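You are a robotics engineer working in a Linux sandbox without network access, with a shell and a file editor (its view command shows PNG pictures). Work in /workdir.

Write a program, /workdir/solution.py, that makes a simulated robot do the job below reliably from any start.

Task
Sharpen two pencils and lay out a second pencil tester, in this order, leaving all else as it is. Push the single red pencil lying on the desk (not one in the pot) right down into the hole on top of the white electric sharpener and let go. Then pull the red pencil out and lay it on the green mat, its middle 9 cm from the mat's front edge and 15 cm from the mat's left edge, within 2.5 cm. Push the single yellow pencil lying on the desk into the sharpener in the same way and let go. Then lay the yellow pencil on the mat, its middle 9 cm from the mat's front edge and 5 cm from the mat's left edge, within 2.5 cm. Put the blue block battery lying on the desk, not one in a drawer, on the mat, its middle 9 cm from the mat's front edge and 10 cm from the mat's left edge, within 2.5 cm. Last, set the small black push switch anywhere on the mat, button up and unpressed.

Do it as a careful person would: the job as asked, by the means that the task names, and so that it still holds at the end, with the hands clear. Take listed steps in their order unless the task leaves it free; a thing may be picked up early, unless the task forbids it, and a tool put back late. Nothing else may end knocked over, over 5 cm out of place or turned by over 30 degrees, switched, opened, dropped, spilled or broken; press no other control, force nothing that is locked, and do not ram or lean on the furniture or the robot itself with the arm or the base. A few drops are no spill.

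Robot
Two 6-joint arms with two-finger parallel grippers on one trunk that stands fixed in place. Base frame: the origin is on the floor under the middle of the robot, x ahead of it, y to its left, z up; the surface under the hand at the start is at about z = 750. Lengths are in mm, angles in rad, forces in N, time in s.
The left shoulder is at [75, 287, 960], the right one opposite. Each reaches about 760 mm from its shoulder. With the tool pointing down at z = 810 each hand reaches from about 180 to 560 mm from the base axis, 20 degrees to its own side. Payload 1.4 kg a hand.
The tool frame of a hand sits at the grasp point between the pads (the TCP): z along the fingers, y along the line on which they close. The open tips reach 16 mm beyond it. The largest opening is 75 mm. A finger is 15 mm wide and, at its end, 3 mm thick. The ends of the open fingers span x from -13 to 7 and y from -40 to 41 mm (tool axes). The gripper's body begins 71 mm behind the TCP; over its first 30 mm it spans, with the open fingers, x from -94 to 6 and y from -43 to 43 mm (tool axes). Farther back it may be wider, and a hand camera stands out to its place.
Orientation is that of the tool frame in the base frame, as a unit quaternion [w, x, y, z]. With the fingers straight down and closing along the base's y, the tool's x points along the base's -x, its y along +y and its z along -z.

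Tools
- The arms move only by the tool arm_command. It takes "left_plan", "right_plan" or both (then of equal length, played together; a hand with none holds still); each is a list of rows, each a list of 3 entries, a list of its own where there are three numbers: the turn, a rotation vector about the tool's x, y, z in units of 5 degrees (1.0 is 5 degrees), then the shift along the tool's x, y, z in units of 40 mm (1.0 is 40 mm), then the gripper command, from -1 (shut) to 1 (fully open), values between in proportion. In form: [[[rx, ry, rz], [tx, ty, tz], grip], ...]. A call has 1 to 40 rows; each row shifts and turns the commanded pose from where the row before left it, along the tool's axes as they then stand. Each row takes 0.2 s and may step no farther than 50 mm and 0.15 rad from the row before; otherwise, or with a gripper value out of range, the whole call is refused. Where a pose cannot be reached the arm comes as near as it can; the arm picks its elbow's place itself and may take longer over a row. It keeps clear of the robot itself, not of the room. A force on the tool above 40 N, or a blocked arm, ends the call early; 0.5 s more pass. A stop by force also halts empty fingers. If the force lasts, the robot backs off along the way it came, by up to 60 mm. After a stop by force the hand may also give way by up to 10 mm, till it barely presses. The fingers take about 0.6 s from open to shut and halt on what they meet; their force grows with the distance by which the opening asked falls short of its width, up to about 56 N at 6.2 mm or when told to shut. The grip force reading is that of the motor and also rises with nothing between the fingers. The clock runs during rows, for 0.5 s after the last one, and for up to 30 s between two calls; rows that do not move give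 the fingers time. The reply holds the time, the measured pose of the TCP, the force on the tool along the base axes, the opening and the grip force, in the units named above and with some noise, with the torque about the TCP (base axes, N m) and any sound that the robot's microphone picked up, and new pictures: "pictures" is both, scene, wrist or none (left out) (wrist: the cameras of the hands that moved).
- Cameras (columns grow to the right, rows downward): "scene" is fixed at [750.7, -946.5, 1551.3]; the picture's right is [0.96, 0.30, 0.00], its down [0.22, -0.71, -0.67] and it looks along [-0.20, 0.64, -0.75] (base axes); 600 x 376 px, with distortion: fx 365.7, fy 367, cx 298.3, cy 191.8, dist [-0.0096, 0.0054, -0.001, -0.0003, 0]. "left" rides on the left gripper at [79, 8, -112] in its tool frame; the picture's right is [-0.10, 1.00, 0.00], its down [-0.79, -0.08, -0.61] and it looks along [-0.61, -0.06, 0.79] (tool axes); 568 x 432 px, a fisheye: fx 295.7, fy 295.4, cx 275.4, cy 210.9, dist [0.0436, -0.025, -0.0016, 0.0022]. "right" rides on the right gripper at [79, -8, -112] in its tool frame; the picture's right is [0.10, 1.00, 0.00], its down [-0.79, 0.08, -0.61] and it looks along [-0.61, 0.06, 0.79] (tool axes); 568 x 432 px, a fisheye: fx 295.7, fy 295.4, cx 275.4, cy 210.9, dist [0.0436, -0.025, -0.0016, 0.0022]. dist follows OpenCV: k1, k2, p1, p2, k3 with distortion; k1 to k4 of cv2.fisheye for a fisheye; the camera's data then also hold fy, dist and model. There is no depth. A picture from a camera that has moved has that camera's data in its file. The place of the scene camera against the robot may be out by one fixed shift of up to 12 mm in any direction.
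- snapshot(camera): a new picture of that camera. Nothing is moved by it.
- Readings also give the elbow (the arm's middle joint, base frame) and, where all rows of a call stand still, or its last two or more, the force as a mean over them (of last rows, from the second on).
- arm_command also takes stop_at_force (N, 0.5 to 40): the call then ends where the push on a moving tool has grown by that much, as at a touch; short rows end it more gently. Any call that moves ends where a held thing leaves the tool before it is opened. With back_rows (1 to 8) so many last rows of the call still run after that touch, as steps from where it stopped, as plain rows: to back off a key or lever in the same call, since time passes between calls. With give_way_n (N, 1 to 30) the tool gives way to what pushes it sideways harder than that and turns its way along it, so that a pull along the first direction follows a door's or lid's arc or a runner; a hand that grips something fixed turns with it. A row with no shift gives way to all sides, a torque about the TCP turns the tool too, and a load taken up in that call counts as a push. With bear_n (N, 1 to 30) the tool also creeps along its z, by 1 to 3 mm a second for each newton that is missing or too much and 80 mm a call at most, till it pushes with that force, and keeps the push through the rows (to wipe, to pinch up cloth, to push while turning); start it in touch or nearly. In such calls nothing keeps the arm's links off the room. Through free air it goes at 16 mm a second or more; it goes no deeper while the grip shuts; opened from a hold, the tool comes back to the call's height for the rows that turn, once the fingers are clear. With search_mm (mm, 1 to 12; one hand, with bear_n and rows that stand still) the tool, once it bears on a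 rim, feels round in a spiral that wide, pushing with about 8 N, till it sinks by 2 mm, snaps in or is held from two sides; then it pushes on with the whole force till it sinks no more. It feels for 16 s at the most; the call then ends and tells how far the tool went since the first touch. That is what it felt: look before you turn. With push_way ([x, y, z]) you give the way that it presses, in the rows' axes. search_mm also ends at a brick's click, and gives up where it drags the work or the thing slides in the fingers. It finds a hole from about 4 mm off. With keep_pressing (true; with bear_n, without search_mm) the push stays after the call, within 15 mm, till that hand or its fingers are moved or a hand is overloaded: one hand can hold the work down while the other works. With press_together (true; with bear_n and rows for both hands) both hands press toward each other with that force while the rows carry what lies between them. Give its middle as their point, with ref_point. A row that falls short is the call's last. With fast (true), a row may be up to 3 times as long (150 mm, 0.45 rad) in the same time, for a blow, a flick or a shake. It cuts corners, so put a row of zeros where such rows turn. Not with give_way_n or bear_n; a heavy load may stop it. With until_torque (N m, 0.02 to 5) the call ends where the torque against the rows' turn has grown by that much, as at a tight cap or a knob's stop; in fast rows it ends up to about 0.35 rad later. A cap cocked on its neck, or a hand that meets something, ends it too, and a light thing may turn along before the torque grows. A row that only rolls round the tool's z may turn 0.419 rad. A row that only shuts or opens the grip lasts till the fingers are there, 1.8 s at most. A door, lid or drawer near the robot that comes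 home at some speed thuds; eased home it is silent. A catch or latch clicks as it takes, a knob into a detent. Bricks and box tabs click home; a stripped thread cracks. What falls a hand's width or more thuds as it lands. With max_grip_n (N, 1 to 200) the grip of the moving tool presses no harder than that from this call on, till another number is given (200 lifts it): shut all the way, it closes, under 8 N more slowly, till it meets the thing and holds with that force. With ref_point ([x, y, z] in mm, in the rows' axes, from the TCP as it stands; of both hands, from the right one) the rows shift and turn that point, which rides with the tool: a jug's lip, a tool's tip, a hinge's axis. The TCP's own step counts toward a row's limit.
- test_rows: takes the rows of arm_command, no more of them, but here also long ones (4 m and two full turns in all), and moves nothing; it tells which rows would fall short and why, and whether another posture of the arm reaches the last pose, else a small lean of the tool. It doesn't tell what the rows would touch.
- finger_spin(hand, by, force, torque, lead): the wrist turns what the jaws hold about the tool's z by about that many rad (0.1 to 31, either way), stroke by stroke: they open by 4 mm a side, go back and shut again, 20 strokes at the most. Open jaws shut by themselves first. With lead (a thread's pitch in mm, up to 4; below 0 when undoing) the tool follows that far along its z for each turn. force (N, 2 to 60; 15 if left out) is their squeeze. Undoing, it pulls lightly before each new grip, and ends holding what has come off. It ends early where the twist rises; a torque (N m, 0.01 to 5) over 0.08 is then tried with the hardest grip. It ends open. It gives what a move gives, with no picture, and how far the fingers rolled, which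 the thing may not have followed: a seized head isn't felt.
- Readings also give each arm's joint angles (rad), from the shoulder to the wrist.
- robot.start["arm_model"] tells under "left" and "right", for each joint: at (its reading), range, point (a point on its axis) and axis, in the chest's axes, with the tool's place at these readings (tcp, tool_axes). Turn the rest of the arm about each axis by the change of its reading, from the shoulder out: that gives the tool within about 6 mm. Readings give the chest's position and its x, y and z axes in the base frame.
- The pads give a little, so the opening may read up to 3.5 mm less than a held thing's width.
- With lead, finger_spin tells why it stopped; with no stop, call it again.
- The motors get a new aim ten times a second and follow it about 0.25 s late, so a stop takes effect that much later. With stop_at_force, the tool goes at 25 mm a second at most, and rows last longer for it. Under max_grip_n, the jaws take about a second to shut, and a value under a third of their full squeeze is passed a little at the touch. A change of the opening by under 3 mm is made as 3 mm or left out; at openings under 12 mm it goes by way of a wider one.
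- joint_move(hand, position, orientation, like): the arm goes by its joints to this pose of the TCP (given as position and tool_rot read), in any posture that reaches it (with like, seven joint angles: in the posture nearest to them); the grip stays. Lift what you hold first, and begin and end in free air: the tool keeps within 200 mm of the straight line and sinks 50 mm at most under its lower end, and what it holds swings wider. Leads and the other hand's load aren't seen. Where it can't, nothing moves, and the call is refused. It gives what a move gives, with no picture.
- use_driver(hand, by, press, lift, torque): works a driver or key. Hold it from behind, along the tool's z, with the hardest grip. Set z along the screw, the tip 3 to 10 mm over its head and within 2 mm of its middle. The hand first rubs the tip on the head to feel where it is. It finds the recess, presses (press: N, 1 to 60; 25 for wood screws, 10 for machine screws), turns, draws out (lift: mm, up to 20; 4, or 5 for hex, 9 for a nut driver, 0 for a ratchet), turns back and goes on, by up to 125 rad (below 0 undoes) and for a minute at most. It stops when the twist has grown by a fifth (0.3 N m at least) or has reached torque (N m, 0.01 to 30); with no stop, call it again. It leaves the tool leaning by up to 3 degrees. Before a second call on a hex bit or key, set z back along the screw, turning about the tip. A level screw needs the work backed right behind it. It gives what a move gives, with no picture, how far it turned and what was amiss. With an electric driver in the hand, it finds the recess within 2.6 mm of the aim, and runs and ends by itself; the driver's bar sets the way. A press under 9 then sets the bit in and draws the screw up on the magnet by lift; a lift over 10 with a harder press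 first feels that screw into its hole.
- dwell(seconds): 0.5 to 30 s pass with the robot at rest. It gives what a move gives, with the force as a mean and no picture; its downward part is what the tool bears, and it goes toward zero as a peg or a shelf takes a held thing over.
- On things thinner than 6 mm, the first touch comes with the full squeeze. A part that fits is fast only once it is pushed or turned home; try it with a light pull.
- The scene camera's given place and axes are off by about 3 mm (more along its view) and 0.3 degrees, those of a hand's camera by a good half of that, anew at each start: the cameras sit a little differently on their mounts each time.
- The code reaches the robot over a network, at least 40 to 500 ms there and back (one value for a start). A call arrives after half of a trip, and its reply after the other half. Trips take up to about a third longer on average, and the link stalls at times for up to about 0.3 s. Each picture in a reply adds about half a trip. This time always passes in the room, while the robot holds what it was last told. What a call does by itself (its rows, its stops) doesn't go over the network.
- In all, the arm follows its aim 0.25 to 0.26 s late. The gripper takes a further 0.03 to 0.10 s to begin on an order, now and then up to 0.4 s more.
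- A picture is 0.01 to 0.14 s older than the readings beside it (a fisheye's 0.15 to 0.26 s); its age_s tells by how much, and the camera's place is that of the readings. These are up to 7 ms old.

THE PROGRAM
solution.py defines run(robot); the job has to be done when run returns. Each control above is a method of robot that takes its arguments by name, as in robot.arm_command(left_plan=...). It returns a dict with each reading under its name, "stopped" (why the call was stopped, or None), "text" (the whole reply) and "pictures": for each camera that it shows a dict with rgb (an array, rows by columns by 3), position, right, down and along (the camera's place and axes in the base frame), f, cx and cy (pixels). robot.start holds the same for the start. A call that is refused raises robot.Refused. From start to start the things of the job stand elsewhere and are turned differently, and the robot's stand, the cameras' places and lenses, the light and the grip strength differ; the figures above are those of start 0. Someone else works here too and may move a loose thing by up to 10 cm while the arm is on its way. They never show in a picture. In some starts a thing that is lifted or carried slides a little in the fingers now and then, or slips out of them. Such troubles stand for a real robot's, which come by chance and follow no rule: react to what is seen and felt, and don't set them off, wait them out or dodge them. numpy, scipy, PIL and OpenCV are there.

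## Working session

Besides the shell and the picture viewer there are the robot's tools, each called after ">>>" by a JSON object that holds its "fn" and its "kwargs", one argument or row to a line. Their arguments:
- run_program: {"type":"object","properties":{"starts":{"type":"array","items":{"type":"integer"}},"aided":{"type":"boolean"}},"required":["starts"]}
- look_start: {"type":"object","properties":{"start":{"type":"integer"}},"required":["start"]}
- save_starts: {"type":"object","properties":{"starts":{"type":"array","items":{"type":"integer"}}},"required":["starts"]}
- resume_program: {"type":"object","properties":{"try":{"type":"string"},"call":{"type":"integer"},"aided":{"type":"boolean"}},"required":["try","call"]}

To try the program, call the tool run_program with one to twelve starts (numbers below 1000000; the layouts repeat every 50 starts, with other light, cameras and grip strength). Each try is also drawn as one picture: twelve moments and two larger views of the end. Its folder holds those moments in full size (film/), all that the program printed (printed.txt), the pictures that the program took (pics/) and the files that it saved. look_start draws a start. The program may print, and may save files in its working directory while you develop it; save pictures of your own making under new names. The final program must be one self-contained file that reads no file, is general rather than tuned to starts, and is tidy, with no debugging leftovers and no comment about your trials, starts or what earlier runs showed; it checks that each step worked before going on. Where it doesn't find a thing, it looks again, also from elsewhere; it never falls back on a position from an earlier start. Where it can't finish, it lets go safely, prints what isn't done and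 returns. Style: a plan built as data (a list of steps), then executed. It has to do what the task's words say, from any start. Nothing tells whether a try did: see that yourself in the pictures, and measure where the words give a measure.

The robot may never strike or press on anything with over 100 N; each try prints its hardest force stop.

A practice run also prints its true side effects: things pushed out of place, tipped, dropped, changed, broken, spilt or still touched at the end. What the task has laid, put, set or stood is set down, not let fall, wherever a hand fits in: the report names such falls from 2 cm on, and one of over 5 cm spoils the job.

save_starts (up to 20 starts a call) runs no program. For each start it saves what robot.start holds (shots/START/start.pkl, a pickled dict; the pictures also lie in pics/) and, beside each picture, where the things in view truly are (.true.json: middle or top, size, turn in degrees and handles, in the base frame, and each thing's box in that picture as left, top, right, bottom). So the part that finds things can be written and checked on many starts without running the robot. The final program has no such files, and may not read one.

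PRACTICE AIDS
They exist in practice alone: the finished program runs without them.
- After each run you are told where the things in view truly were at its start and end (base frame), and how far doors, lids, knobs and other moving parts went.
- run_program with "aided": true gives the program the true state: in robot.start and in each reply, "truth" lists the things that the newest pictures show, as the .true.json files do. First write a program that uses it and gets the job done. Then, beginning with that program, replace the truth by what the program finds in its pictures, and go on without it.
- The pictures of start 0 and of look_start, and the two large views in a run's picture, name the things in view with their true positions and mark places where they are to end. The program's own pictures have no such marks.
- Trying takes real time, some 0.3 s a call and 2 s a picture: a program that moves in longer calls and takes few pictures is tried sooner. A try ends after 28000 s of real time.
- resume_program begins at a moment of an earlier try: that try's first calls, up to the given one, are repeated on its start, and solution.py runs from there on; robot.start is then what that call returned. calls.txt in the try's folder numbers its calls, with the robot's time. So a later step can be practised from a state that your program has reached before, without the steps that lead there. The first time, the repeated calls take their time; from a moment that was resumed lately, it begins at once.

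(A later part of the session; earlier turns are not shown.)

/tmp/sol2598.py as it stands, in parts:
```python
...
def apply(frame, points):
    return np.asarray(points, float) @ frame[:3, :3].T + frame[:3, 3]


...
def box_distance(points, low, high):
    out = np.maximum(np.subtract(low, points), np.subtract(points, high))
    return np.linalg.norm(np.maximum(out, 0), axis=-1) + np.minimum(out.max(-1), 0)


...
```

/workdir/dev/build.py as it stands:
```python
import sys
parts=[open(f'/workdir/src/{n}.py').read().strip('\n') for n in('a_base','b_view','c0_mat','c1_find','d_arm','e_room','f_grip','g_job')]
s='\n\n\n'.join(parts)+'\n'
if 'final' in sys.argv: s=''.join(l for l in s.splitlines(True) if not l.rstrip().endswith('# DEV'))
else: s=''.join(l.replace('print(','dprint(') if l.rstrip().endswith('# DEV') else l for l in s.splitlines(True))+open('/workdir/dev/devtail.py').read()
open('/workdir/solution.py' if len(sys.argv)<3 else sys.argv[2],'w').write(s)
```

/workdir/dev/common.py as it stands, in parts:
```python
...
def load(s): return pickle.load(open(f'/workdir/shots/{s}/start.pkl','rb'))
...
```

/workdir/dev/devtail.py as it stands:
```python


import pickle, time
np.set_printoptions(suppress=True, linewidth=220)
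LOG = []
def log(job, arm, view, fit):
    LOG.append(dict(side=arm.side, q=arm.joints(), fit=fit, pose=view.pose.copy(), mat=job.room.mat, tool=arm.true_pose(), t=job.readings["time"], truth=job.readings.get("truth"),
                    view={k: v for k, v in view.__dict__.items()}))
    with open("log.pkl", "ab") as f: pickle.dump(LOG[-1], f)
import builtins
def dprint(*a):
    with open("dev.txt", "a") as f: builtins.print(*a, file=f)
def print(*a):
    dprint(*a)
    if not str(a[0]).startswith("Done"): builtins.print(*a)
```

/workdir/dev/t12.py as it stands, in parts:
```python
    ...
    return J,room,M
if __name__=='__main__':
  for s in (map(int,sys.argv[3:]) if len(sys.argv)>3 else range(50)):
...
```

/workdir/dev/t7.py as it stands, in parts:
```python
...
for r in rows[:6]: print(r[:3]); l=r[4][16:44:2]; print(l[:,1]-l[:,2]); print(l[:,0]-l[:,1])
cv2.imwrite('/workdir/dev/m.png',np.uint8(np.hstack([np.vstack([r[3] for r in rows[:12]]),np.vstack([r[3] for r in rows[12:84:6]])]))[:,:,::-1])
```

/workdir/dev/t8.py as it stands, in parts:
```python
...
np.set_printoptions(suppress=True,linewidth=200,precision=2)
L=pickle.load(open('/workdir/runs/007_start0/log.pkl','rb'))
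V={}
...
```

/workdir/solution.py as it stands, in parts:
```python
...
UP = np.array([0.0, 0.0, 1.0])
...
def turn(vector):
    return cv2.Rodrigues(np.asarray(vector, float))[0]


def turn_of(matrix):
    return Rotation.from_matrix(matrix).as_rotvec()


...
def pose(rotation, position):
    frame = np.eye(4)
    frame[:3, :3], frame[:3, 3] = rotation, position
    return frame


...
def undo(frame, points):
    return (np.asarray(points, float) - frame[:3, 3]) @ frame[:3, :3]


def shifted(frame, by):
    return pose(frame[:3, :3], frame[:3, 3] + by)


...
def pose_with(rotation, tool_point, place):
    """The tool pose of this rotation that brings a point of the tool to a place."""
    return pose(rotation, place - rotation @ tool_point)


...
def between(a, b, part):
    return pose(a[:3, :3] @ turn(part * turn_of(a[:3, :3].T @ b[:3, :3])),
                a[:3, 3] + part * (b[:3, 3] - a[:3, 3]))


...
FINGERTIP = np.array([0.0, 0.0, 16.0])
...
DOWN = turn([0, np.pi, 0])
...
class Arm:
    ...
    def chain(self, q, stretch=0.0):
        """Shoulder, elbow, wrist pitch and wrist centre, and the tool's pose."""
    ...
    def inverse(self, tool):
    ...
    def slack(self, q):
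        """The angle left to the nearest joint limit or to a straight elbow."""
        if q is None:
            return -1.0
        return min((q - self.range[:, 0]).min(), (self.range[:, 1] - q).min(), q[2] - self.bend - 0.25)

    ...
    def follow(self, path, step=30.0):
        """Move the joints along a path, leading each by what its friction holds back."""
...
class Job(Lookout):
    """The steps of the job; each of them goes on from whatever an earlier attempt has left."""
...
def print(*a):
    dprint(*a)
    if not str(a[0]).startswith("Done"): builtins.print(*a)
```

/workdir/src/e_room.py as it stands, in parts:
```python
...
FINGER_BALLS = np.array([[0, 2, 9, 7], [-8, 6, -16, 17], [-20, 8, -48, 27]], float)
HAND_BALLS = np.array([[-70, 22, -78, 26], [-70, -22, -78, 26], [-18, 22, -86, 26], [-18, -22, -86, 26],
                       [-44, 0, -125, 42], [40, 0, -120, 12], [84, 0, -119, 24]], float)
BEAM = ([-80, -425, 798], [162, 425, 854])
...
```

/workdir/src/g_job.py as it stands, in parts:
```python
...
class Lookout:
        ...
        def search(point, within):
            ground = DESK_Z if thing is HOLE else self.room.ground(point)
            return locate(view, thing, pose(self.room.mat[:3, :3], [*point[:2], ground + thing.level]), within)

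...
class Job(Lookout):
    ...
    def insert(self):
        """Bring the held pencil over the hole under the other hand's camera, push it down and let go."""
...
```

```bash
cd /workdir && cat runs/012_start4/dev.txt | cut -c1-200 | head -130
```

```text
      look 0 left 0 [11.8 13.2 -1.7] [ 1.3 -0.2 -1.3] [1.2 1.2 1.5]
      look 1 right 0 no fit
      heard right joints allow a turn about the tool's z of: [2.443, -1.92]
      heard left joints allow a turn about the tool's z of: [3.491, -0.524]
      look 2 left 6 [-1.8 -4.8  0.6] [-0.1  0.5 -0.4] [0.2 0.3 0.3]
      notice red pencil 0.56 [-100.6  -59.5    0.5] 0 0.21
      notice yellow pencil 0.85 [-90.6 -28.5   0.5] 0 0.0
      notice block battery 0.64 [-67.3 -98.8  14. ] -7 
      notice push switch 0.67 [ 126.8 -231.8    3. ] 10 
      notice sharpener's hole 0.67 [220.9 109.   94. ] 0 
      heard left joints allow a turn about the tool's z of: [3.665, -0.524]
      look 3 left 12 [-2.4 -2.2  0.9] [-0.  -0.3 -0.1] [0.2 0.2 0.4]
      notice yellow pencil 0.94 [-91.6 -28.5   0.5] 0 -0.13
      notice block battery 1.0 [-68.1 -98.   14. ] 0 
      notice push switch 0.57 [132.3 -53.9   3. ] 15 
      heard left joints allow a turn about the tool's z of: [1.92, -2.443]
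      heard right joints allow a turn about the tool's z of: [3.142, -1.047]
      look 4 right 23 [10.1  9.1  5. ] [-0.9 -0.7  1.3] [0.2 0.6 0.6]
      heard right joints allow a turn about the tool's z of: [2.793, -1.396]
      look 5 right 25 [ 1.6  3.5 -0.5] [-0.3  0.1  0.1] [0.3 0.7 0.7]
      notice push switch 0.54 [95.6 58.3  0. ] -78 
      heard right joints allow a turn about the tool's z of: [0.524, -3.665]
      look 6 right 33 [3.6 2.3 1.5] [-0.3 -1.   0.2] [0.2 0.2 0.2]
      notice push switch 0.87 [-206.7 -164.7    0. ] -44 
      heard right joints allow a turn about the tool's z of: [3.491, -0.698]
      look 7 right 42 [ 0.3 -1.5 -0.8] [ 0.2  0.1 -0.2] [0.7 0.6 0.9]
Done: look over the desk
    grip red pencil right cost 0.86 z [ 0.41  0.   -0.91] x -0.9 along -11.0 [ 32.  30. 121.   8. 102.  32.]
    grip red pencil right cost 0.85 z [ 0.28  0.   -0.96] x -1.0 along -11.0 [ 30.  34. 112.  20.  97.  31.]
    grip red pencil right cost 1.36 z [ 0.41  0.   -0.91] x -0.9 along -11.0 [ 32.  30. 121.   8. 102.  32.]
    grip red pencil left cost 8.27 z [ 0.28  0.   -0.96] x 1.0 along -43.0 [ 48.  78.  36.  42. 101. -99.]
      heard right joints allow a turn about the tool's z of: [1.396, -2.793]
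      look 8 right 50 [ 0.6 -0.6  1.2] [-0.  -0.1  0.2] [0.5 0.6 0.6]
      notice red pencil 0.94 [-99.1 -60.    0.5] 0 0.29
      notice push switch 0.49 [-39.5  15.4   0. ] 33 
      notice yellow pencil 0.95 [-88.6 -29.    0.5] 0 -0.3
      notice block battery 0.89 [ -68.6 -100.5   14. ] -1 
      heard right joints allow a turn about the tool's z of: [1.396, -2.793]
      look 9 right 53 [ 1.3 -0.1  0.1] [-0.  -0.   0.2] [0.7 0.9 0.6]
      notice red pencil 0.93 [-97.1 -60.1   0.5] 0 0.29
      heard right joints allow a turn about the tool's z of: [1.396, -2.793]
      heard right joints allow a turn about the tool's z of: [1.396, -2.793]
      press 3 [-1.3  0.1  4.2] [-5.6, -1.5, 6.9]
      heard right joints allow a turn about the tool's z of: [1.396, -2.793]
      press 6 [-1.5 -0.1  3.6] [-2.9, -1.2, 13.9]
      heard right joints allow a turn about the tool's z of: [1.396, -2.793]
      heard right joints allow a turn about the tool's z of: [1.396, -2.793]
      shut 6.4 53.6
      heard right joints allow a turn about the tool's z of: [1.396, -2.793]
      heard right joints allow a turn about the tool's z of: [2.269, -1.92]
      look 10 right 64 [0.3 1.2 0.4] [-0.  -0.1 -0. ] [0.1 0.2 0.1]
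      heard right joints allow a turn about the tool's z of: [2.269, -1.92]
      heard right joints allow a turn about the tool's z of: [2.269, -1.92]
      heard right joints allow a turn about the tool's z of: [2.269, -1.92]
      heard right joints allow a turn about the tool's z of: [2.269, -1.92]
      press 3 [1.9 0.4 5.3] [-5.4, -1.2, 1.7]
      heard right joints allow a turn about the tool's z of: [2.269, -1.92]
      press 6 [2.3 0.5 4.3] [-4.4, -1.5, 5.3]
      heard right joints allow a turn about the tool's z of: [2.269, -1.92]
      heard right joints allow a turn about the tool's z of: [2.269, -1.92]
      heard right joints allow a turn about the tool's z of: [2.269, -1.92]
      heard right joints allow a turn about the tool's z of: [2.269, -1.92]
      heard right joints allow a turn about the tool's z of: [2.269, -1.92]
      look 11 right 79 [ 0.4 -0.4 -0.7] [ 0.1 -0.1  0.1] [0.1 0.2 0.1]
      notice red pencil 0.92 [ 83.2 -56.4   3.5] 29 0.22
    grip red pencil right cost 0.86 z [ 0.41  0.   -0.91] x -0.9 along -11.0 [19. 60. 64. 32. 85. -7.]
    grip red pencil right cost 0.92 z [ 0.41  0.   -0.91] x -0.9 along -11.0 [19. 60. 64. 32. 85. -7.]
    grip red pencil right cost 1.36 z [ 0.41  0.   -0.91] x -0.9 along -11.0 [19. 60. 64. 32. 85. -7.]
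    grip red pencil left cost 8.27 z [ 0.28  0.   -0.96] x 1.0 along -43.0 [ 48.  78.  36.  42. 101. -99.]
      heard right joints allow a turn about the tool's z of: [2.269, -1.92]
      look 12 right 82 [0.1 0.6 0.2] [-0.   0.   0.1] [0.1 0.2 0.1]
      notice red pencil 0.92 [ 83.1 -56.6   3.5] 29 0.23
      notice push switch 0.59 [178.8 -88.3   3. ] 9 
      notice yellow pencil 0.0 [  -0.2 -138.8    3.5] -58 0.0
      notice block battery 0.17 [  -0.2 -142.8   17. ] -56 
      heard right joints allow a turn about the tool's z of: [2.269, -1.92]
      look 13 right 85 [ 0.4 -1.4 -0.2] [-0.   0.  -0.2] [0.1 0.1 0.1]
      notice red pencil 0.88 [ 83.4 -54.5   3.5] 29 0.21
      heard right joints allow a turn about the tool's z of: [2.269, -1.92]
      heard right joints allow a turn about the tool's z of: [2.269, -1.92]
      press 3 [ 0.6 -0.5  3.9] [-11.2, -4.4, 3.4]
      heard right joints allow a turn about the tool's z of: [2.269, -1.92]
      press 6 [ 0.5 -0.3  3.4] [-0.7, -1.4, 7.9]
      heard right joints allow a turn about the tool's z of: [2.269, -1.92]
      heard right joints allow a turn about the tool's z of: [2.269, -1.92]
      shut 6.4 54.0
      heard right joints allow a turn about the tool's z of: [2.269, -1.92]
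      heard right joints allow a turn about the tool's z of: [2.269, -1.92]
      look 14 right 95 [ 0.7 -0.  -0.4] [-0.2  0.2 -0.3] [0.1 0.2 0.1]
      heard right joints allow a turn about the tool's z of: [2.269, -1.92]
      heard right joints allow a turn about the tool's z of: [2.269, -1.92]
      press 3 [ 1.4 -0.   4.3] [-4.0, -2.0, 2.3]
      heard right joints allow a turn about the tool's z of: [2.269, -1.92]
      press 6 [1.8 0.3 3.2] [-4.5, -2.2, 5.7]
      heard right joints allow a turn about the tool's z of: [2.269, -1.92]
      heard right joints allow a turn about the tool's z of: [2.269, -1.92]
      heard right joints allow a turn about the tool's z of: [2.269, -1.92]
      heard right joints allow a turn about the tool's z of: [2.269, -1.92]
      heard right joints allow a turn about the tool's z of: [2.269, -1.92]
      look 15 right 107 [-0.2  0.6  0.1] [ 0.1 -0.1  0.1] [0.1 0.2 0.1]
      notice red pencil 0.92 [ 80.4 -56.9   3.5] 29 0.19
    grip red pencil right cost 0.86 z [ 0.41  0.   -0.91] x -0.9 along -11.0 [19. 59. 66. 31. 85. -7.]
    grip red pencil right cost 0.92 z [ 0.41  0.   -0.91] x -0.9 along -11.0 [19. 59. 66. 31. 85. -7.]
    grip red pencil right cost 1.36 z [ 0.41  0.   -0.91] x -0.9 along -11.0 [19. 59. 66. 31. 85. -7.]
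    grip red pencil left cost 8.27 z [ 0.28  0.   -0.96] x 1.0 along -43.0 [ 48.  78.  36.  42. 101. -99.]
      heard right joints allow a turn about the tool's z of: [2.269, -1.92]
      look 16 right 110 [-0.4  0.8 -1.1] [0.1 0.1 0.2] [0.1 0.2 0.1]
      notice red pencil 0.92 [ 82.  -57.2   3.5] 29 0.17
      notice push switch 0.59 [172.9 -85.3   3. ] 10 
      notice yellow pencil 0.0 [  -3.1 -143.3    3.5] -55 0.0
      notice block battery 0.18 [  -3.1 -143.3   17. ] -56 
      heard right joints allow a turn about the tool's z of: [2.269, -1.92]
      look 17 right 113 [ 0.7 -1.3  0.3] [ 0.  -0.  -0.2] [0.1 0.1 0.1]
      notice red pencil 0.89 [ 79.9 -54.8   3.5] 29 0.23
      heard right joints allow a turn about the tool's z of: [2.269, -1.92]
      heard right joints allow a turn about the tool's z of: [2.269, -1.92]
      press 3 [1.2 0.1 3.8] [-7.2, -2.1, 2.8]
      heard right joints allow a turn about the tool's z of: [2.269, -1.92]
      press 6 [3.4 0.7 3.4] [3.1, -0.2, 7.6]
      heard right joints allow a turn about the tool's z of: [2.269, -1.92]
      heard right joints allow a turn about the tool's z of: [2.269, -1.92]
      shut 6.4 54.2
      heard right joints allow a turn about the tool's z of: [2.269, -1.92]
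      heard right joints allow a turn about the tool's z of: [2.269, -1.92]
      look 18 right 123 [-0.6  1.4 -0.6] [-0.1  0.1 -0.2] [0.1 0.2 0.1]
      heard right joints allow a turn about the tool's z of: [2.269, -1.92]
      heard right joints allow a turn about the tool's z of: [2.269, -1.92]
      press 3 [4.6 0.6 4.5] [-2.8, -1.8, 2.6]
      heard right joints allow a turn about the tool's z of: [2.269, -1.92]
      press 6 [4.5 0.6 3.4] [0.4, -0.1, 5.5]
```

```bash
cd /workdir && cat runs/012_start9/dev.txt | cut -c1-330 | head -80
```

```text
      look 0 left 0 [-12.1  -3.5   1.2] [0.7 0.1 2. ] [0.8 0.7 1.1]
      look 1 right 0 [-12.2   0.8  -5.2] [-1.6 -1.5  4.1] [0.7 1.3 1.2]
      heard left joints allow a turn about the tool's z of: [1.92, -2.443]
      heard right joints allow a turn about the tool's z of: [0.524, -3.491]
      look 2 right 5 [ 2.4 -4.5 -0.7] [-0.5 -1.2  0.1] [0.3 0.5 0.5]
      notice red pencil 0.94 [-131.1  -58.5    0.5] 46 0.3
      notice yellow pencil 0.48 [-102.2   21.     0.5] 48 0.0
      notice block battery 0.64 [-68.6 -99.5  14. ] 45 
      notice push switch 0.39 [ 204.7 -248.5    3. ] 93 
      notice sharpener's hole 0.73 [210.4  99.5  94. ] 45 
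      heard right joints allow a turn about the tool's z of: [0.524, -0.524]
      look 3 right 16 [ 1.7 -5.5  0.5] [-0.6 -0.1 -0.4] [0.4 0.8 0.9]
      notice yellow pencil 0.41 [-103.1   26.5    0.5] 45 0.0
      notice block battery 0.87 [ -68.1 -101.5   14. ] 45 
      notice push switch 0.6 [-46.1 -92.4   0. ] 138 
      heard right joints allow a turn about the tool's z of: [2.443, -1.92]
      heard left joints allow a turn about the tool's z of: [1.92, -2.269]
      look 4 left 28 [ 0.9 -0.4 -0.7] [-0.1  0.4 -0.2] [0.4 0.3 0.5]
      notice yellow pencil 0.18 [-105.1   20.5    3.5] 47 0.0
      notice push switch 0.55 [  25.8 -200.     3. ] -32 
      heard left joints allow a turn about the tool's z of: [2.443, -1.745]
      look 5 left 32 [ 2.   1.3 -0.4] [0.3 0.1 0.2] [0.3 0.4 0.5]
      notice yellow pencil 0.21 [-103.7   17.9    0.5] 50 0.0
      notice push switch 0.62 [ -46.1 -103.9    0. ] 132 
      heard left joints allow a turn about the tool's z of: [0.524, -3.665]
      look 6 left 37 [-0.2 -0.8 -0.3] [-0.3  0.2 -0.2] [0.3 0.2 0.2]
      notice yellow pencil 0.53 [-108.6   22.5    0.5] 47 -0.14
      notice push switch 0.57 [  18.4 -153.     3. ] 127 
Done: look over the desk
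    grip red pencil left cost 3.3 z [ 0.14  0.   -0.99] x 1.0 along -26.0 [ 40.  17. 145.  17.  97. -96.]
      heard left joints allow a turn about the tool's z of: [0.349, -4.014]
      look 7 left 45 no fit
      notice red pencil 0.94 [-133.6  -60.9    0.5] 45 0.3
      notice push switch 0.52 [-199.7    7.6    0. ] 37 
      notice yellow pencil 0.94 [-108.6   19.6    0.5] 45 -0.16
      notice block battery 0.69 [ -71.1 -101.9   14. ] 47 
      heard left hand out of reach, approached as far as the arm can: row 2 (row 2: the arm would meet the robot's body; short by 13.0 mm and 0.0 rad)
      heard left joints allow a turn about the tool's z of: [0.349, -4.014]
['time: 48.1', "left hand out of reach, approached as far as the arm can: row 2 (row 2: the arm would meet the robot's body; short by 13.0 mm and 0.0 rad)", "left joints allow a turn about the tool's z of: [0.349, -4.014]"] ['stopped', 'text', 'time', 'left hand out of reach, approached as far as the arm can', "left joints allow
retaken [ 0.05 -0.06  0.04  0.02 -0.   -0.1 ]
Trouble: the left arm was stopped: out of reach
    grip red pencil left cost 3.48 z [ 0.28  0.   -0.96] x 1.0 along -11.0 [ 43.  19. 146.  14. 105. -94.]
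      heard left joints allow a turn about the tool's z of: [0.349, -3.84]
      look 8 left 54 no fit
      notice red pencil 0.94 [-134.1  -61.     0.5] 45 0.3
      notice push switch 0.5 [-188.3 -119.9    0. ] 28 
      notice yellow pencil 0.94 [-107.6   19.5    0.5] 45 -0.11
      notice block battery 0.85 [ -71.6 -102.    14. ] 44 
      heard left hand out of reach, approached as far as the arm can: row 1 (row 1: the arm would meet the robot's body; short by 20.0 mm and 0.017 rad)
      heard left joints allow a turn about the tool's z of: [0.349, -3.84]
['time: 56.6', "left hand out of reach, approached as far as the arm can: row 1 (row 1: the arm would meet the robot's body; short by 20.0 mm and 0.017 rad)", "left joints allow a turn about the tool's z of: [0.349, -3.84]"] ['stopped', 'text', 'time', 'left hand out of reach, approached as far as the arm can', "left joints allo
retaken [-0.13 -0.13  0.08 -0.05 -0.15 -0.14]
Trouble: the left arm was stopped: out of reach
    grip red pencil left cost 4.02 z [ 0.14  0.   -0.99] x 1.0 along 1.0 [  35.   17.  145.   17.   97. -103.]
      heard left joints allow a turn about the tool's z of: [0.175, -4.014]
      look 9 left 62 no fit
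      notice red pencil 0.94 [-132.6  -60.5    0.5] 45 0.3
      notice push switch 0.47 [-186.6   17.     0. ] -32 
      notice yellow pencil 0.94 [-106.1   20.5    0.5] 45 0.0
      notice block battery 0.99 [ -70.6 -101.5   14. ] 44 
      heard left joints allow a turn about the tool's z of: [0.175, -4.189]
      look 10 left 65 no fit
      notice red pencil 0.93 [-132.6  -61.1    0.5] 46 0.29
      heard left joints allow a turn about the tool's z of: [0.175, -4.014]
      heard left joints allow a turn about the tool's z of: [0.175, -4.014]
      heard left joints allow a turn about the tool's z of: [0.175, -4.014]
      press 3 [-1.5 -0.6 -0.3] [-4.8, -0.9, 9.2]
      heard left joints allow a turn about the tool's z of: [0.175, -4.014]
      press 6 [-1.4 -0.6 -0.7] [-7.1, -1.3, 17.7]
      heard left joints allow a turn about the tool's z of: [0.175, -4.014]
      heard left joints allow a turn about the tool's z of: [0.175, -4.014]
      shut 6.6 59.7
      heard left joints allow a turn about the tool's z of: [0.175, -4.014]
      heard left joints allow a turn about the tool's z of: [1.745, -2.269]
      look 11 left 81 no fit
      heard right joints allow a turn about the tool's z of: [3.491, -0.524]
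      look 12 right 90 [-1.4  1.2 -1.4] [-0.   0.1  0.2] [0.4 1.2 0.7]
      ring 0.1 [214.6  95.3  94. ]
Trouble: the sharpener's hole is not where it was
      heard left joints allow a turn about the tool's z of: [0.873, -0.524]
```

```bash
cd /workdir && cat > dev/pics.py <<'EOF'
import sys,pickle,cv2,numpy as np,glob
def read(run):
    run=str(run).split('.'); run=glob.glob('/workdir/runs/%03d_start%s'%(int(run[0]),run[1] if len(run)>1 else '*'))[0]; L=[]
    with open(run+'/log.pkl','rb') as f:
        while True:
            try: L.append(pickle.load(f))
            except EOFError: return L
if __name__=='__main__':
    ims=[]
    for a in sys.argv[1:]:
        if a.startswith('r'): L=read(a[1:]); name=a; continue
        i=int(a); im=L[i]['view']['rgb'].copy(); im=cv2.resize(im,(568,432)) if im.shape[0]!=432 else im
        cv2.putText(im,f"{name} {i} {L[i]['side']}",(5,20),0,.7,(255,255,0),2); ims.append(im)
    n=2 if len(ims) in(2,4) else 1 if len(ims)==1 else 3
    while len(ims)%n: ims.append(ims[0]*0)
    cv2.imwrite('/workdir/dev/m.png',np.vstack([np.hstack(ims[i:i+n]) for i in range(0,len(ims),n)])[:,:,::-1])
EOF
python3 dev/pics.py r12.4 2 3 r12.9 2 3 7 12; grep -v "joints allow a turn" runs/012_start9/dev.txt | cut -c1-250 | sed -n 50,66p;  grep -v "joints allow a turn" runs/012_start1/dev.txt | cut -c1-200 | head -30
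```

```text
      press 6 [-1.4 -0.6 -0.7] [-7.1, -1.3, 17.7]
      shut 6.6 59.7
      look 11 left 81 no fit
      look 12 right 90 [-1.4  1.2 -1.4] [-0.   0.1  0.2] [0.4 1.2 0.7]
      ring 0.1 [214.6  95.3  94. ]
Trouble: the sharpener's hole is not where it was
      heard right hand out of reach, approached as far as the arm can: row 1 (row 1: the arm would meet the other arm; short by 7.0 mm and 0.017 rad)
The aim was not set anew: it found no way there; nothing moved
Trouble: the right arm was stopped: out of reach
      heard right hand out of reach, approached as far as the arm can: row 1 (row 1: the arm would meet the other arm; short by 25.0 mm and 0.07 rad)
The aim was not set anew: it found no way there; nothing moved
Trouble: the right arm was stopped: out of reach
      heard right hand out of reach, approached as far as the arm can: row 1 (row 1: the arm would meet the other arm; short by 27.0 mm and 0.07 rad)
The aim was not set anew: it found no way there; nothing moved
Trouble: the right arm was stopped: out of reach
      heard right hand out of reach, approached as far as the arm can: row 1 (row 1: the arm would meet the other arm; short by 28.0 mm and 0.07 rad)
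The aim was not set anew: it found no way there; nothing moved
      look 0 left 0 [ 7.  15.9  0.5] [-2.2 -0.3  1.7] [0.9 0.8 1.1]
      look 1 right 0 no fit
      look 2 right 7 [18.5  6.7  0.1] [-2.6  3.4  0.5] [0.2 0.2 0.3]
      look 3 right 12 [ 6.2 -2.9  1.2] [-0.2  0.5 -0.1] [0.2 0.3 0.3]
      notice red pencil 0.93 [-150.6  -12.5    0.5] 0 0.29
      notice yellow pencil 0.76 [-94.6  16.5   0.5] 0 -0.3
      notice block battery 0.96 [ -68.6 -101.5   14. ] 0 
      notice push switch 0.66 [ 128.9 -226.8    3. ] 10 
      notice sharpener's hole 0.66 [ 48.9 174.5  94. ] 0 
      look 4 right 20 no fit
      notice push switch 0.57 [-28.   54.3   0. ] -53 
      look 5 left 32 [-0.4  0.5 -0.2] [-0.1  0.8  0. ] [0.2 0.2 0.3]
      notice push switch 0.55 [ -46.1 -107.5    0. ] -94 
      look 6 left 37 [ 0.7 -0.2 -1.1] [-0.4  0.1  0.1] [0.2 0.2 0.4]
      notice push switch 0.94 [-224.4 -119.5    0. ] 61 
      look 7 left 41 [-0.5  1.9 -1.8] [-0.1 -0.2 -0.2] [0.2 0.3 0.3]
Trouble: the hands' cameras saw too little of the mat
      look 8 right 53 [ 0.7 -1.   0.1] [ 0.4 -0.2 -0.1] [0.2 0.3 0.3]
      look 9 right 58 [-0.8 -1.  -0. ] [ 0.3  0.3 -0.2] [0.4 0.5 0.5]
      look 10 left 69 [0.1 0.5 0.4] [0.1 0.  0. ] [0.3 0.3 0.4]
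Done: look over the desk
    grip red pencil left cost 2.9 z [ 0.14  0.   -0.99] x -1.0 along 1.0 [ 40.  30. 118.  27.  97.  38.]
      look 11 left 75 [0.3 0.2 0.4] [-0.1  0.1 -0.2] [0.8 0.8 0.8]
      notice red pencil 0.95 [-146.6  -12.5    0.5] 0 0.15
      notice push switch 0.47 [ -82.8 -106.1    0. ] -39 
      notice yellow pencil 0.95 [-91.1  15.5   0.5] -1 -0.3
      notice block battery 0.23 [-56.   58.6  14. ] -12 
      look 12 left 79 [ 0.4 -0.4  2.1] [-0.   0.4 -0.3] [2.  1.3 1.2]
      notice red pencil 0.93 [-145.6  -12.4    0.5] 0 0.22
      press 3 [-0.3 -1.   0.9] [0.5, -1.1, 5.0]
```

View /workdir/dev/m.png

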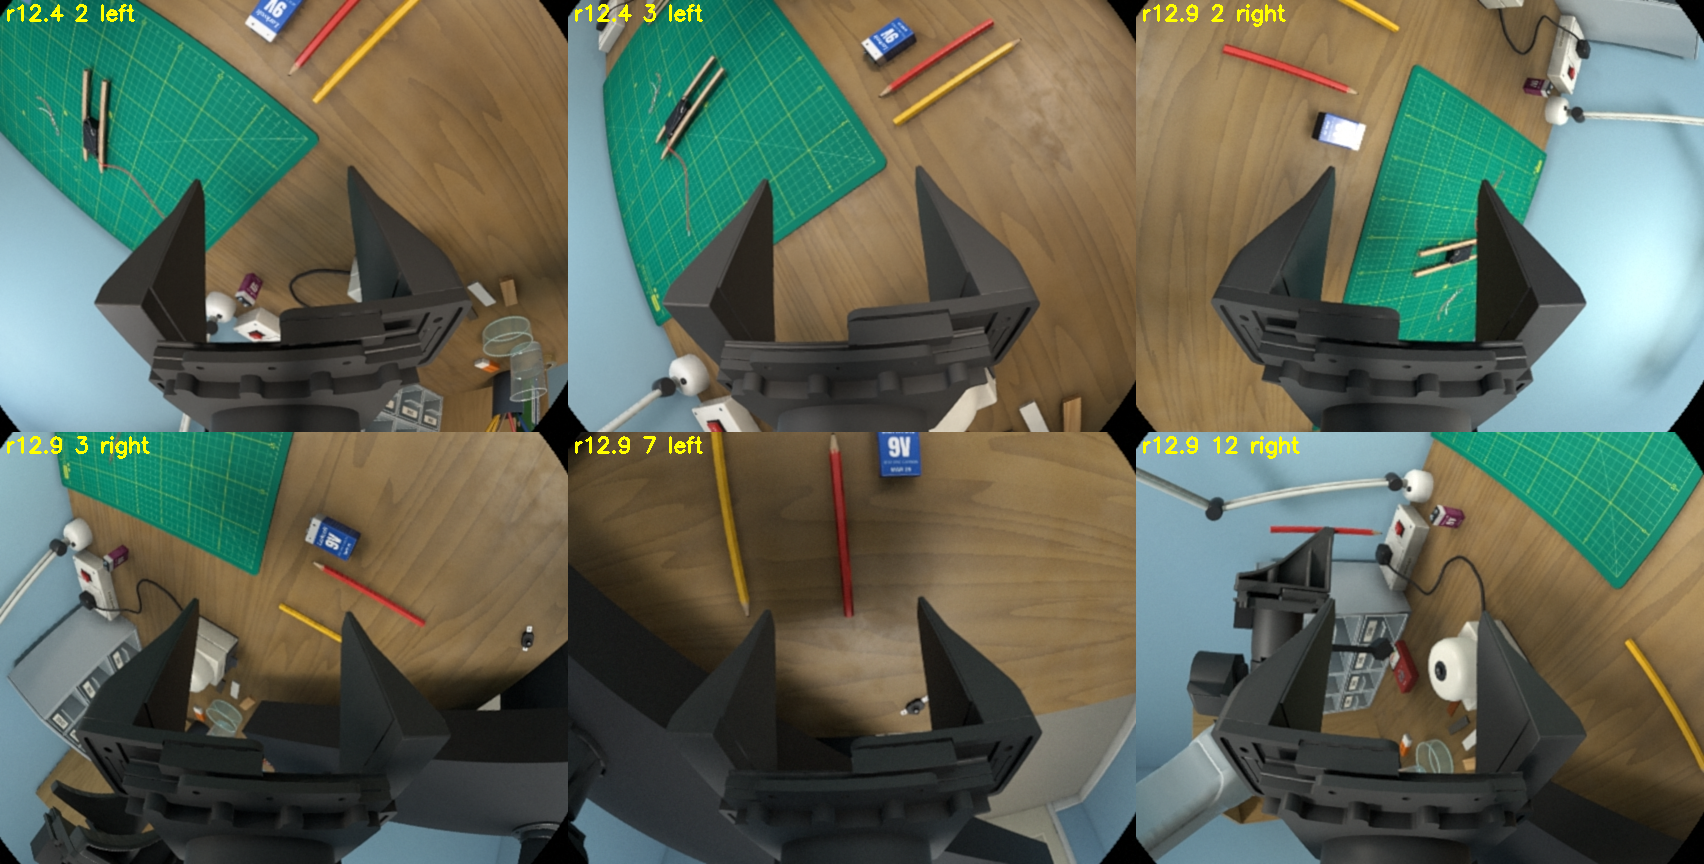

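```bash
cd /workdir && grep -v "joints allow a turn" runs/012_start1/dev.txt | cut -c1-200 | grep -n "Trouble\|grip push\|out of reach\|notice push" | tail -42; sed -n 1,400p dev/*probe* 2>/dev/null | head -50; ls dev
```

```text
8:      notice push switch 0.66 [ 128.9 -226.8    3. ] 10 
11:      notice push switch 0.57 [-28.   54.3   0. ] -53 
13:      notice push switch 0.55 [ -46.1 -107.5    0. ] -94 
15:      notice push switch 0.94 [-224.4 -119.5    0. ] 61 
17:Trouble: the hands' cameras saw too little of the mat
25:      notice push switch 0.47 [ -82.8 -106.1    0. ] -39 
78:      notice push switch 0.56 [-45.2  72.    0. ] 17 
131:      notice push switch 0.54 [ -3.7 -21.2   0. ] 33 
146:    grip push switch left cost 2.31 z [-0.53  0.   -0.85] x 0.8 along 0.0 [ 54.  33. 117.  23.  61. -62.]
148:      notice push switch 0.85 [-225.5 -122.     0. ] 63 
152:      heard left hand out of reach, approached as far as the arm can: row 4 (row 4: the arm would meet the robot's body; short by 10.0 mm and 0.0 rad)
154:Trouble: the left arm was stopped: out of reach
157:    grip push switch right cost 3.04 z [ 0.  0. -1.] x -1.0 along 0.0 [ 54.  38. 109.  32.  70. -10.]
159:      notice push switch -0.25 [-235.5 -110.     0. ] -15 
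160:      notice push switch 0.64 [-254.6 -189.4    0. ] 61 
161:Trouble: the push switch is not where it was
163:      notice push switch 0.54 [-143.4  -93.3    0. ] 39 
165:      notice push switch 0.97 [-252.9 -189.     0. ] 61 
167:    grip push switch left cost 5.17 z [-0.53  0.   -0.85] x 0.8 along 0.0 [ 61.  49.  89.  42.  55. -54.]
169:      notice push switch 0.83 [-255.6 -191.1    0. ] 59 
173:      heard left hand out of reach, approached as far as the arm can: row 4 (row 4: the arm would meet the robot's body; short by 13.0 mm and 0.0 rad)
175:Trouble: the left arm was stopped: out of reach
177:    grip push switch left cost 6.31 z [-0.53  0.   -0.85] x 0.8 along 0.0 [ 61.  50.  87.  44.  55. -56.]
179:      notice push switch 0.87 [-256.9 -191.     0. ] 59 
183:      heard left hand out of reach, approached as far as the arm can: row 4 (row 4: the arm would meet the robot's body; short by 14.0 mm and 0.0 rad)
185:Trouble: the left arm was stopped: out of reach
187:    grip push switch left cost 7.29 z [-0.53  0.   -0.85] x 0.8 along 0.0 [ 61.  50.  87.  44.  55. -56.]
189:      notice push switch 0.86 [-256.5 -191.2    0. ] 59 
193:      heard left hand out of reach, approached as far as the arm can: row 4 (row 4: the arm would meet the robot's body; short by 15.0 mm and 0.0 rad)
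195:Trouble: the left arm was stopped: out of reach
197:    grip push switch left cost 8.03 z [-0.53  0.   -0.85] x 0.8 along 0.0 [ 61.  50.  87.  44.  55. -56.]
199:      notice push switch 0.87 [-255.9 -191.6    0. ] 59 
203:      heard left hand out of reach, approached as far as the arm can: row 4 (row 4: the arm would meet the robot's body; short by 11.0 mm and 0.0 rad)
205:Trouble: the left arm was stopped: out of reach
207:    grip push switch left cost 8.75 z [-0.53  0.   -0.85] x 0.8 along 0.0 [ 61.  50.  87.  44.  55. -56.]
209:      notice push switch 0.86 [-255.4 -191.8    0. ] 59 
213:      heard left hand out of reach, approached as far as the arm can: row 4 (row 4: the arm would meet the robot's body; short by 10.0 mm and 0.0 rad)
215:Trouble: the left arm was stopped: out of reach
217:    grip push switch left cost 9.49 z [-0.53  0.   -0.85] x 0.8 along 0.0 [ 61.  50.  87.  44.  55. -56.]
219:      notice push switch 0.9 [-256.3 -191.3    0. ] 59 
223:      heard left hand out of reach, approached as far as the arm can: row 4 (row 4: the arm would meet the robot's body; short by 16.0 mm and 0.0 rad)
225:Trouble: the left arm was stopped: out of reach
beam.py
build.py
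cal0.pkl
common.py
devtail.py
ed.py
exp1.py
exp2.py
exp3.py
exp4.py
kin.py
lib0.py
m.png
mock.py
mont.py
over.py
pics.py
poses.pkl
reach.py
rect.py
score.py
t1.py
t10.py
t11.py
t12.py
t13.py
t14.py
t2.py
t3.py
t4.py
t5.py
t6.py
t7.py
t8.py
t9.py
tab.py
tri.py
vis0.py
```

```bash
cd /workdir && python3 dev/build.py final /tmp/base.py && python3 - <<'EOF'
s=open('/tmp/base.py').read()
s+='''

import pickle,re
def rows_between(poses, grip):
    return [[(turn_of(a[:3, :3].T @ b[:3, :3]) / np.radians(5)).tolist(), (undo(a, b[:3, 3]) / 40).tolist(), grip] for a, b in zip(poses, poses[1:])]
def run(robot):
    job=Job(robot); rng=np.random.default_rng(0); out=[]
    L,R=job.arms
    for a in job.arms: a.follow([a.inverse(pose(DOWN,[300,np.sign(a.base[1])*420,1010]))])
    n=0
    while n<700:
        arm=job.arms[n%2]
        rot=turn(np.r_[rng.normal(size=2)*0.3,0])@turn(UP*rng.uniform(-3.14,3.14))@DOWN
        tip=np.array([360,np.sign(arm.base[1])*rng.uniform(-120,300),750+rng.uniform(0,1)**2*120])
        A=pose_with(rot,FINGERTIP,tip); B=shifted(A,np.array([-230.,0,0]))
        if min(arm.slack(arm.inverse(between(A,B,p))) for p in (0,.3,.6,.8))<0.03: continue
        qa=arm.inverse(A); way=[arm.chain(q)[1] for q in np.linspace(arm.aim,qa,4)]
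        g=[-0.4,1.0,-1.0][n%3]
        try: r=robot.test_rows(**{arm.side+"_plan":rows_between(way+[B],g)})
        except robot.Refused as e: print(e); n+=1; continue
        out.append((arm.side,A,B,g,r["text"])); n+=1
        if n<6: print(r["text"])
    pickle.dump(out,open("probe.pkl","wb"))
'''
open('/workdir/solution.py','w').write(s)
EOF
```

```text
(no output)
```

>>> {"fn": "run_program", "kwargs": {
  "starts": [0],
  "aided": true
}}

```text
start 0: the program ran to its end; ended at 56 s after 702 calls; force stops 0; side effects: none; picture: runs/013_start0/film.png
truly, at the start (base frame, mm): blunt pencil middle [349.0, -32.0, 753.0], turned 0.0 degrees; sharpener hole top [490.0, 170.0, 810.0], turned -90.0 degrees; craft mat middle [666.0, -300.0, 751.0], turned -90.0 degrees; blunt pencil middle [310.0, 4.0, 753.0], turned 180.0 degrees; block battery middle [374.0, -100.0, 759.0], turned -90.0 degrees; push switch middle [307.0, -82.0, 753.0], turned -83.0 degrees; electric pencil sharpener middle [490.0, 170.0, 798.0], turned -90.0 degrees; shavings drawer middle [475.0, 170.0, 764.0], slid to 0.0 (shut 0.0, open 48.0); beech block middle [403.0, 311.0, 754.0], turned -103.0 degrees; acrylic bar middle [437.0, 294.0, 752.0], turned -88.0 degrees; glued pencil middle [627.0, -218.0, 762.0], turned 9.0 degrees; glued pencil middle [631.0, -252.0, 762.0], turned 9.0 degrees; release card middle [501.0, -480.0, 753.0], turned -87.0 degrees; steel bar middle [471.0, 318.0, 752.0], turned -96.0 degrees; taped battery middle [644.0, -232.0, 762.0], turned -81.0 degrees; copper strip middle [505.0, 300.0, 751.0], turned -81.0 degrees
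truly, at the end (base frame, mm): blunt pencil middle [349.0, -32.0, 753.0], turned 0.0 degrees; sharpener hole top [490.0, 170.0, 810.0], turned -90.0 degrees; craft mat middle [666.0, -300.0, 751.0], turned -90.0 degrees; blunt pencil middle [310.0, 4.0, 753.0], turned 180.0 degrees; block battery middle [374.0, -100.0, 759.0], turned -90.0 degrees; push switch middle [307.0, -82.0, 753.0], turned -83.0 degrees; tester button middle [267.0, 550.0, 777.0], slid to -0.0 (shut 0.0, open 2.0); water beaker middle [440.0, 525.0, 796.0], turned -90.0 degrees; finished pencil tester middle [272.0, 550.0, 762.0], turned -90.0 degrees; glass test dish middle [445.0, 420.0, 765.0], turned -90.0 degrees; beech block middle [403.0, 311.0, 754.0], turned -103.0 degrees; acrylic bar middle [437.0, 294.0, 752.0], turned -88.0 degrees; steel bar middle [471.0, 318.0, 752.0], turned -96.0 degrees; release card middle [501.0, -480.0, 753.0], turned -87.0 degrees; roll of clear tape middle [420.0, 615.0, 759.0], turned -90.0 degrees; brass wool tin middle [420.0, -625.0, 766.0], turned -90.0 degrees
truly, parts that move: shavings drawer slides from 0 (shut) to 48 (open) mm: 0 at the start, 0 to 0 on the way, 0 at the end; tester button slides from 0 (shut) to 2 (open) mm: -0 at the start, -0 to -0 on the way, -0 at the end
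left hand would fall short: row 4 (row 4: the arm would meet the robot's body; short by 75.0 mm and 0.0 rad; no clear posture reaches the last pose from here)
every row is in reach
left hand would fall short: row 4 (row 4: the arm would meet the robot's body; short by 67.0 mm and 0.0 rad; no clear posture reaches the last pose from here)
right hand would fall short: row 4 (row 4: the arm would meet the robot's body; short by 70.0 mm and 0.0 rad; no clear posture reaches the last pose from here)
left hand would fall short: row 4 (row 4: the arm would meet the robot's body; short by 147.0 mm and 0.0 rad; no clear posture reaches the last pose from here)
```

```bash
cd /workdir && cat > dev/t15.py <<'EOF'
import sys; sys.path.insert(0,'/workdir/dev')
import common,pickle,os,re
exec(open('/tmp/base.py').read())
np.set_printoptions(suppress=True,linewidth=250,precision=1)
D=pickle.load(open('/workdir/runs/013_start0/probe.pkl','rb'))
import collections
print(collections.Counter(re.sub(r'[\d.]+','N',d[4]) for d in D))
P=[]
for side,A,B,g,t in D:
    m=re.search(r"row (\d): the arm would meet the robot's body; short by ([\d.]+) mm and ([\d.]+) rad",t)
    if m and m.group(1)=='4' and float(m.group(2))<229: P.append((side,shifted(B,np.array([float(m.group(2)),0,0])),g))
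print(len(P))
def balls(T,g):
    finger = FINGER_BALLS + [0, (g+1)*37.5 / 2, 0, 0]
    hand = np.vstack([finger, finger * [1, -1, 1, 1], HAND_BALLS]); return apply(T,hand[:,:3]),hand[:,3]
if __name__=='__main__':
  G=[]
  for side,T,g in P:
    at,r=balls(T,g); d=box_distance(at,*BEAM)-r; G.append((d.argmin(),d.min(),g,T[1,3],T[2,3]))
  G=np.array(G)
  for i in range(13):
    for g in (-1,-.4,1):
      s=G[(G[:,0]==i)&(G[:,2]==g)]
      if len(s): print(i,g,len(s),np.percentile(s[:,1],[0,10,50,90,100]))
EOF
python3 dev/t15.py
```

```text
Counter({"left hand would fall short: row N (row N: the arm would meet the robot's body; short by N mm and N rad; no clear posture reaches the last pose from here)": 343, "right hand would fall short: row N (row N: the arm would meet the robot's body; short by N mm and N rad; no clear posture reaches the last pose from here)": 340, 'every row is in reach': 8, "left hand would fall short: row N (row N: the arm would meet the robot's body; short by N mm and N rad; no clear posture reaches the last pose from here; it does with the tool turned by [-N, N, N] rad about the base axes)": 2, "left hand would fall short: row N (row N: the arm would meet the robot's body; short by N mm and N rad; no clear posture reaches the last pose from here; it does with the tool turned by [N, N, N] rad about the base axes)": 2, "right hand would fall short: row N (row N: the arm would meet the robot's body; short by N mm and N rad; no clear posture reaches the last pose from here; it does with the tool turned by [-N, N, -N] rad about the base axes)": 2, 'right hand would fall short: row N (row N: joint N at its end (N is at the shoulder); short by N mm and N rad; no clear posture reaches the last pose from here)': 1, "left hand would fall short: row N (row N: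 the arm would meet the robot's body; short by N mm and N rad; no clear posture reaches the last pose from here; it does with the tool turned by [-N, N, -N] rad about the base axes)": 1, "right hand would fall short: row N (row N: the arm would meet the robot's body; short by N mm and N rad; no clear posture reaches the last pose from here; it does with the tool turned by [-N, N, N] rad about the base axes)": 1})
691
0 -1 8 [-2.2  4.1 14.9 21.1 21.7]
0 -0.4 7 [-2.2  6.6 20.3 23.8 24.9]
0 1 21 [-0.6  1.   4.1  7.2 11.5]
1 -1 25 [ 8.8 11.4 20.2 30.1 33. ]
1 -0.4 31 [-0.4  7.5 16.2 20.9 25.6]
1 1 25 [-8.3 -0.1  1.8  4.5  8.4]
2 -1 8 [17.1 21.6 28.5 32.  33.2]
2 -0.4 23 [ 4.   8.8 21.  24.5 27.5]
2 1 35 [-8.3 -3.1  4.8  8.8 14.6]
3 -1 11 [ 2.7  3.7 15.  25.2 32.7]
3 -0.4 13 [-13.9  -1.   18.4  25.   31.4]
3 1 17 [ 0.1  1.1  3.2  7.3 24. ]
4 -1 34 [ 4.3 11.7 25.4 29.3 31.9]
4 -0.4 27 [ 5.5 12.1 16.7 19.9 23.4]
4 1 29 [-8.5 -4.4  1.6  6.  11. ]
5 -1 8 [ 6.8  6.9 19.9 28.1 28.2]
5 -0.4 19 [ 5.  13.  19.7 25.6 26.8]
5 1 40 [-10.   -2.1   4.3  12.9  19.1]
6 -1 21 [15.  17.5 21.1 24.4 25.5]
6 -0.4 23 [ 2.1  7.7 18.  23.2 26.9]
6 1 12 [ 6.6 11.9 18.8 21.1 25.3]
7 -1 23 [ 0.6  6.2 20.6 27.7 29.8]
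7 -0.4 22 [ 6.4 13.6 19.5 25.7 26.8]
7 1 16 [ 6.6  8.3 18.8 24.4 27.1]
8 -1 18 [ 3.6  6.1 19.4 29.5 58.7]
8 -0.4 4 [ 2.7  6.  16.1 20.8 21.8]
9 -1 19 [ 6.2 10.1 23.6 28.9 29.3]
9 -0.4 6 [ 0.4  6.1 13.7 25.1 26. ]
10 -1 5 [-12.2 -11.6 -10.5   6.1   6.4]
10 -0.4 4 [-6.7 -4.7  1.   2.5  2.8]
10 1 3 [-8.9 -7.2 -0.2  8.6 10.9]
12 -1 51 [-11.2  -8.2  -0.2  23.   66.8]
12 -0.4 54 [-11.1  -7.5   2.3  20.1  66.6]
12 1 29 [-10.8  -8.2  -2.5   6.6  47.6]
```

```bash
cd /workdir && sed -i 's/^    for a in job.arms: a.follow(\[a.inverse(pose(DOWN,\[300/    for a in job.arms: a.opening=22.5; a.follow([a.inverse(pose(DOWN,[300/; s/while n<700/while n<120/' solution.py && grep -n "22.5" solution.py
```

```text
1415:    for a in job.arms: a.opening=22.5; a.follow([a.inverse(pose(DOWN,[300,np.sign(a.base[1])*420,1010]))])
```

>>> {"fn": "run_program", "kwargs": {
  "starts": [0],
  "aided": true
}}

```text
start 0: the program ran to its end; ended at 14 s after 122 calls; force stops 0; side effects: none; picture: runs/014_start0/film.png
truly, at the start (base frame, mm): blunt pencil middle [349.0, -32.0, 753.0], turned 0.0 degrees; sharpener hole top [490.0, 170.0, 810.0], turned -90.0 degrees; craft mat middle [666.0, -300.0, 751.0], turned -90.0 degrees; blunt pencil middle [310.0, 4.0, 753.0], turned 180.0 degrees; block battery middle [374.0, -100.0, 759.0], turned -90.0 degrees; push switch middle [307.0, -82.0, 753.0], turned -83.0 degrees; electric pencil sharpener middle [490.0, 170.0, 798.0], turned -90.0 degrees; shavings drawer middle [475.0, 170.0, 764.0], slid to 0.0 (shut 0.0, open 48.0); beech block middle [403.0, 311.0, 754.0], turned -103.0 degrees; acrylic bar middle [437.0, 294.0, 752.0], turned -88.0 degrees; glued pencil middle [627.0, -218.0, 762.0], turned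 9.0 degrees; glued pencil middle [631.0, -252.0, 762.0], turned 9.0 degrees; release card middle [501.0, -480.0, 753.0], turned -87.0 degrees; steel bar middle [471.0, 318.0, 752.0], turned -96.0 degrees; taped battery middle [644.0, -232.0, 762.0], turned -81.0 degrees; copper strip middle [505.0, 300.0, 751.0], turned -81.0 degrees
truly, at the end (base frame, mm): blunt pencil middle [349.0, -32.0, 753.0], turned 0.0 degrees; sharpener hole top [490.0, 170.0, 810.0], turned -90.0 degrees; craft mat middle [666.0, -300.0, 751.0], turned -90.0 degrees; blunt pencil middle [310.0, 4.0, 753.0], turned 180.0 degrees; block battery middle [374.0, -100.0, 759.0], turned -90.0 degrees; push switch middle [307.0, -82.0, 753.0], turned -83.0 degrees; tester button middle [267.0, 550.0, 777.0], slid to -0.0 (shut 0.0, open 2.0); water beaker middle [440.0, 525.0, 796.0], turned -90.0 degrees; finished pencil tester middle [272.0, 550.0, 762.0], turned -90.0 degrees; glass test dish middle [445.0, 420.0, 765.0], turned -90.0 degrees; beech block middle [403.0, 311.0, 754.0], turned -103.0 degrees; acrylic bar middle [437.0, 294.0, 752.0], turned -88.0 degrees; steel bar middle [471.0, 318.0, 752.0], turned -96.0 degrees; release card middle [501.0, -480.0, 753.0], turned -87.0 degrees; roll of clear tape middle [420.0, 615.0, 759.0], turned -90.0 degrees; brass wool tin middle [420.0, -625.0, 766.0], turned -90.0 degrees
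truly, parts that move: shavings drawer slides from 0 (shut) to 48 (open) mm: 0 at the start, 0 to 0 on the way, 0 at the end; tester button slides from 0 (shut) to 2 (open) mm: -0 at the start, -0 to -0 on the way, -0 at the end
left hand would fall short: row 4 (row 4: the arm would meet the robot's body; short by 69.0 mm and 0.0 rad; no clear posture reaches the last pose from here)
right hand would fall short: row 4 (row 4: the arm would meet the robot's body; short by 23.0 mm and 0.0 rad; no clear posture reaches the last pose from here)
left hand would fall short: row 4 (row 4: the arm would meet the robot's body; short by 61.0 mm and 0.0 rad; no clear posture reaches the last pose from here)
right hand would fall short: row 4 (row 4: the arm would meet the robot's body; short by 50.0 mm and 0.0 rad; no clear posture reaches the last pose from here)
left hand would fall short: row 4 (row 4: the arm would meet the robot's body; short by 127.0 mm and 0.0 rad; no clear posture reaches the last pose from here)
```

```bash
cd /workdir && python3 - <<'EOF'
import pickle,re,numpy as np
A=pickle.load(open('runs/013_start0/probe.pkl','rb'));B=pickle.load(open('runs/014_start0/probe.pkl','rb'))
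f=lambda t:(re.search(r'short by ([\d.]+)',t) or [0,0])[1]
print([(a[3],f(a[4]),f(b[4])) for a,b in zip(A,B) if np.allclose(a[1],b[1])][:50])
EOF
```

```text
[(-0.4, '75.0', '69.0'), (1.0, 0, '23.0'), (-1.0, '67.0', '61.0'), (-0.4, '70.0', '50.0'), (1.0, '147.0', '127.0'), (-1.0, '168.0', '156.0'), (-0.4, '169.0', '159.0'), (1.0, '53.0', '49.0'), (-1.0, '38.0', '32.0'), (-0.4, '169.0', '158.0'), (1.0, '113.0', '84.0'), (-1.0, '139.0', '121.0'), (-0.4, '62.0', '42.0'), (1.0, '177.0', '177.0'), (-1.0, '163.0', '151.0'), (-0.4, '128.0', '128.0'), (1.0, '165.0', '155.0'), (-1.0, '151.0', '137.0'), (-0.4, '99.0', '71.0'), (1.0, '102.0', '78.0'), (-1.0, '160.0', '160.0'), (-0.4, '34.0', '31.0'), (1.0, '157.0', '141.0'), (-1.0, '73.0', '60.0'), (-0.4, '74.0', '73.0'), (1.0, '166.0', '158.0'), (-1.0, '77.0', '54.0'), (-0.4, '67.0', '57.0'), (1.0, '84.0', '59.0'), (-1.0, 0, 0), (-0.4, '79.0', '65.0'), (1.0, '87.0', '77.0'), (-1.0, '169.0', '169.0'), (-0.4, '105.0', '81.0'), (1.0, '115.0', '93.0'), (-1.0, '68.0', '68.0'), (-0.4, '79.0', '53.0'), (1.0, '156.0', '141.0'), (-1.0, '72.0', '50.0'), (-0.4, '188.0', '188.0'), (1.0, '81.0', '58.0'), (-1.0, '196.0', '196.0'), (-0.4, '92.0', '77.0'), (1.0, '88.0', '72.0'), (-1.0, '52.0', '47.0'), (-0.4, '144.0', '134.0'), (1.0, '70.0', '47.0'), (-1.0, '96.0', '71.0'), (-0.4, '58.0', '47.0'), (1.0, '75.0', '58.0')]
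```

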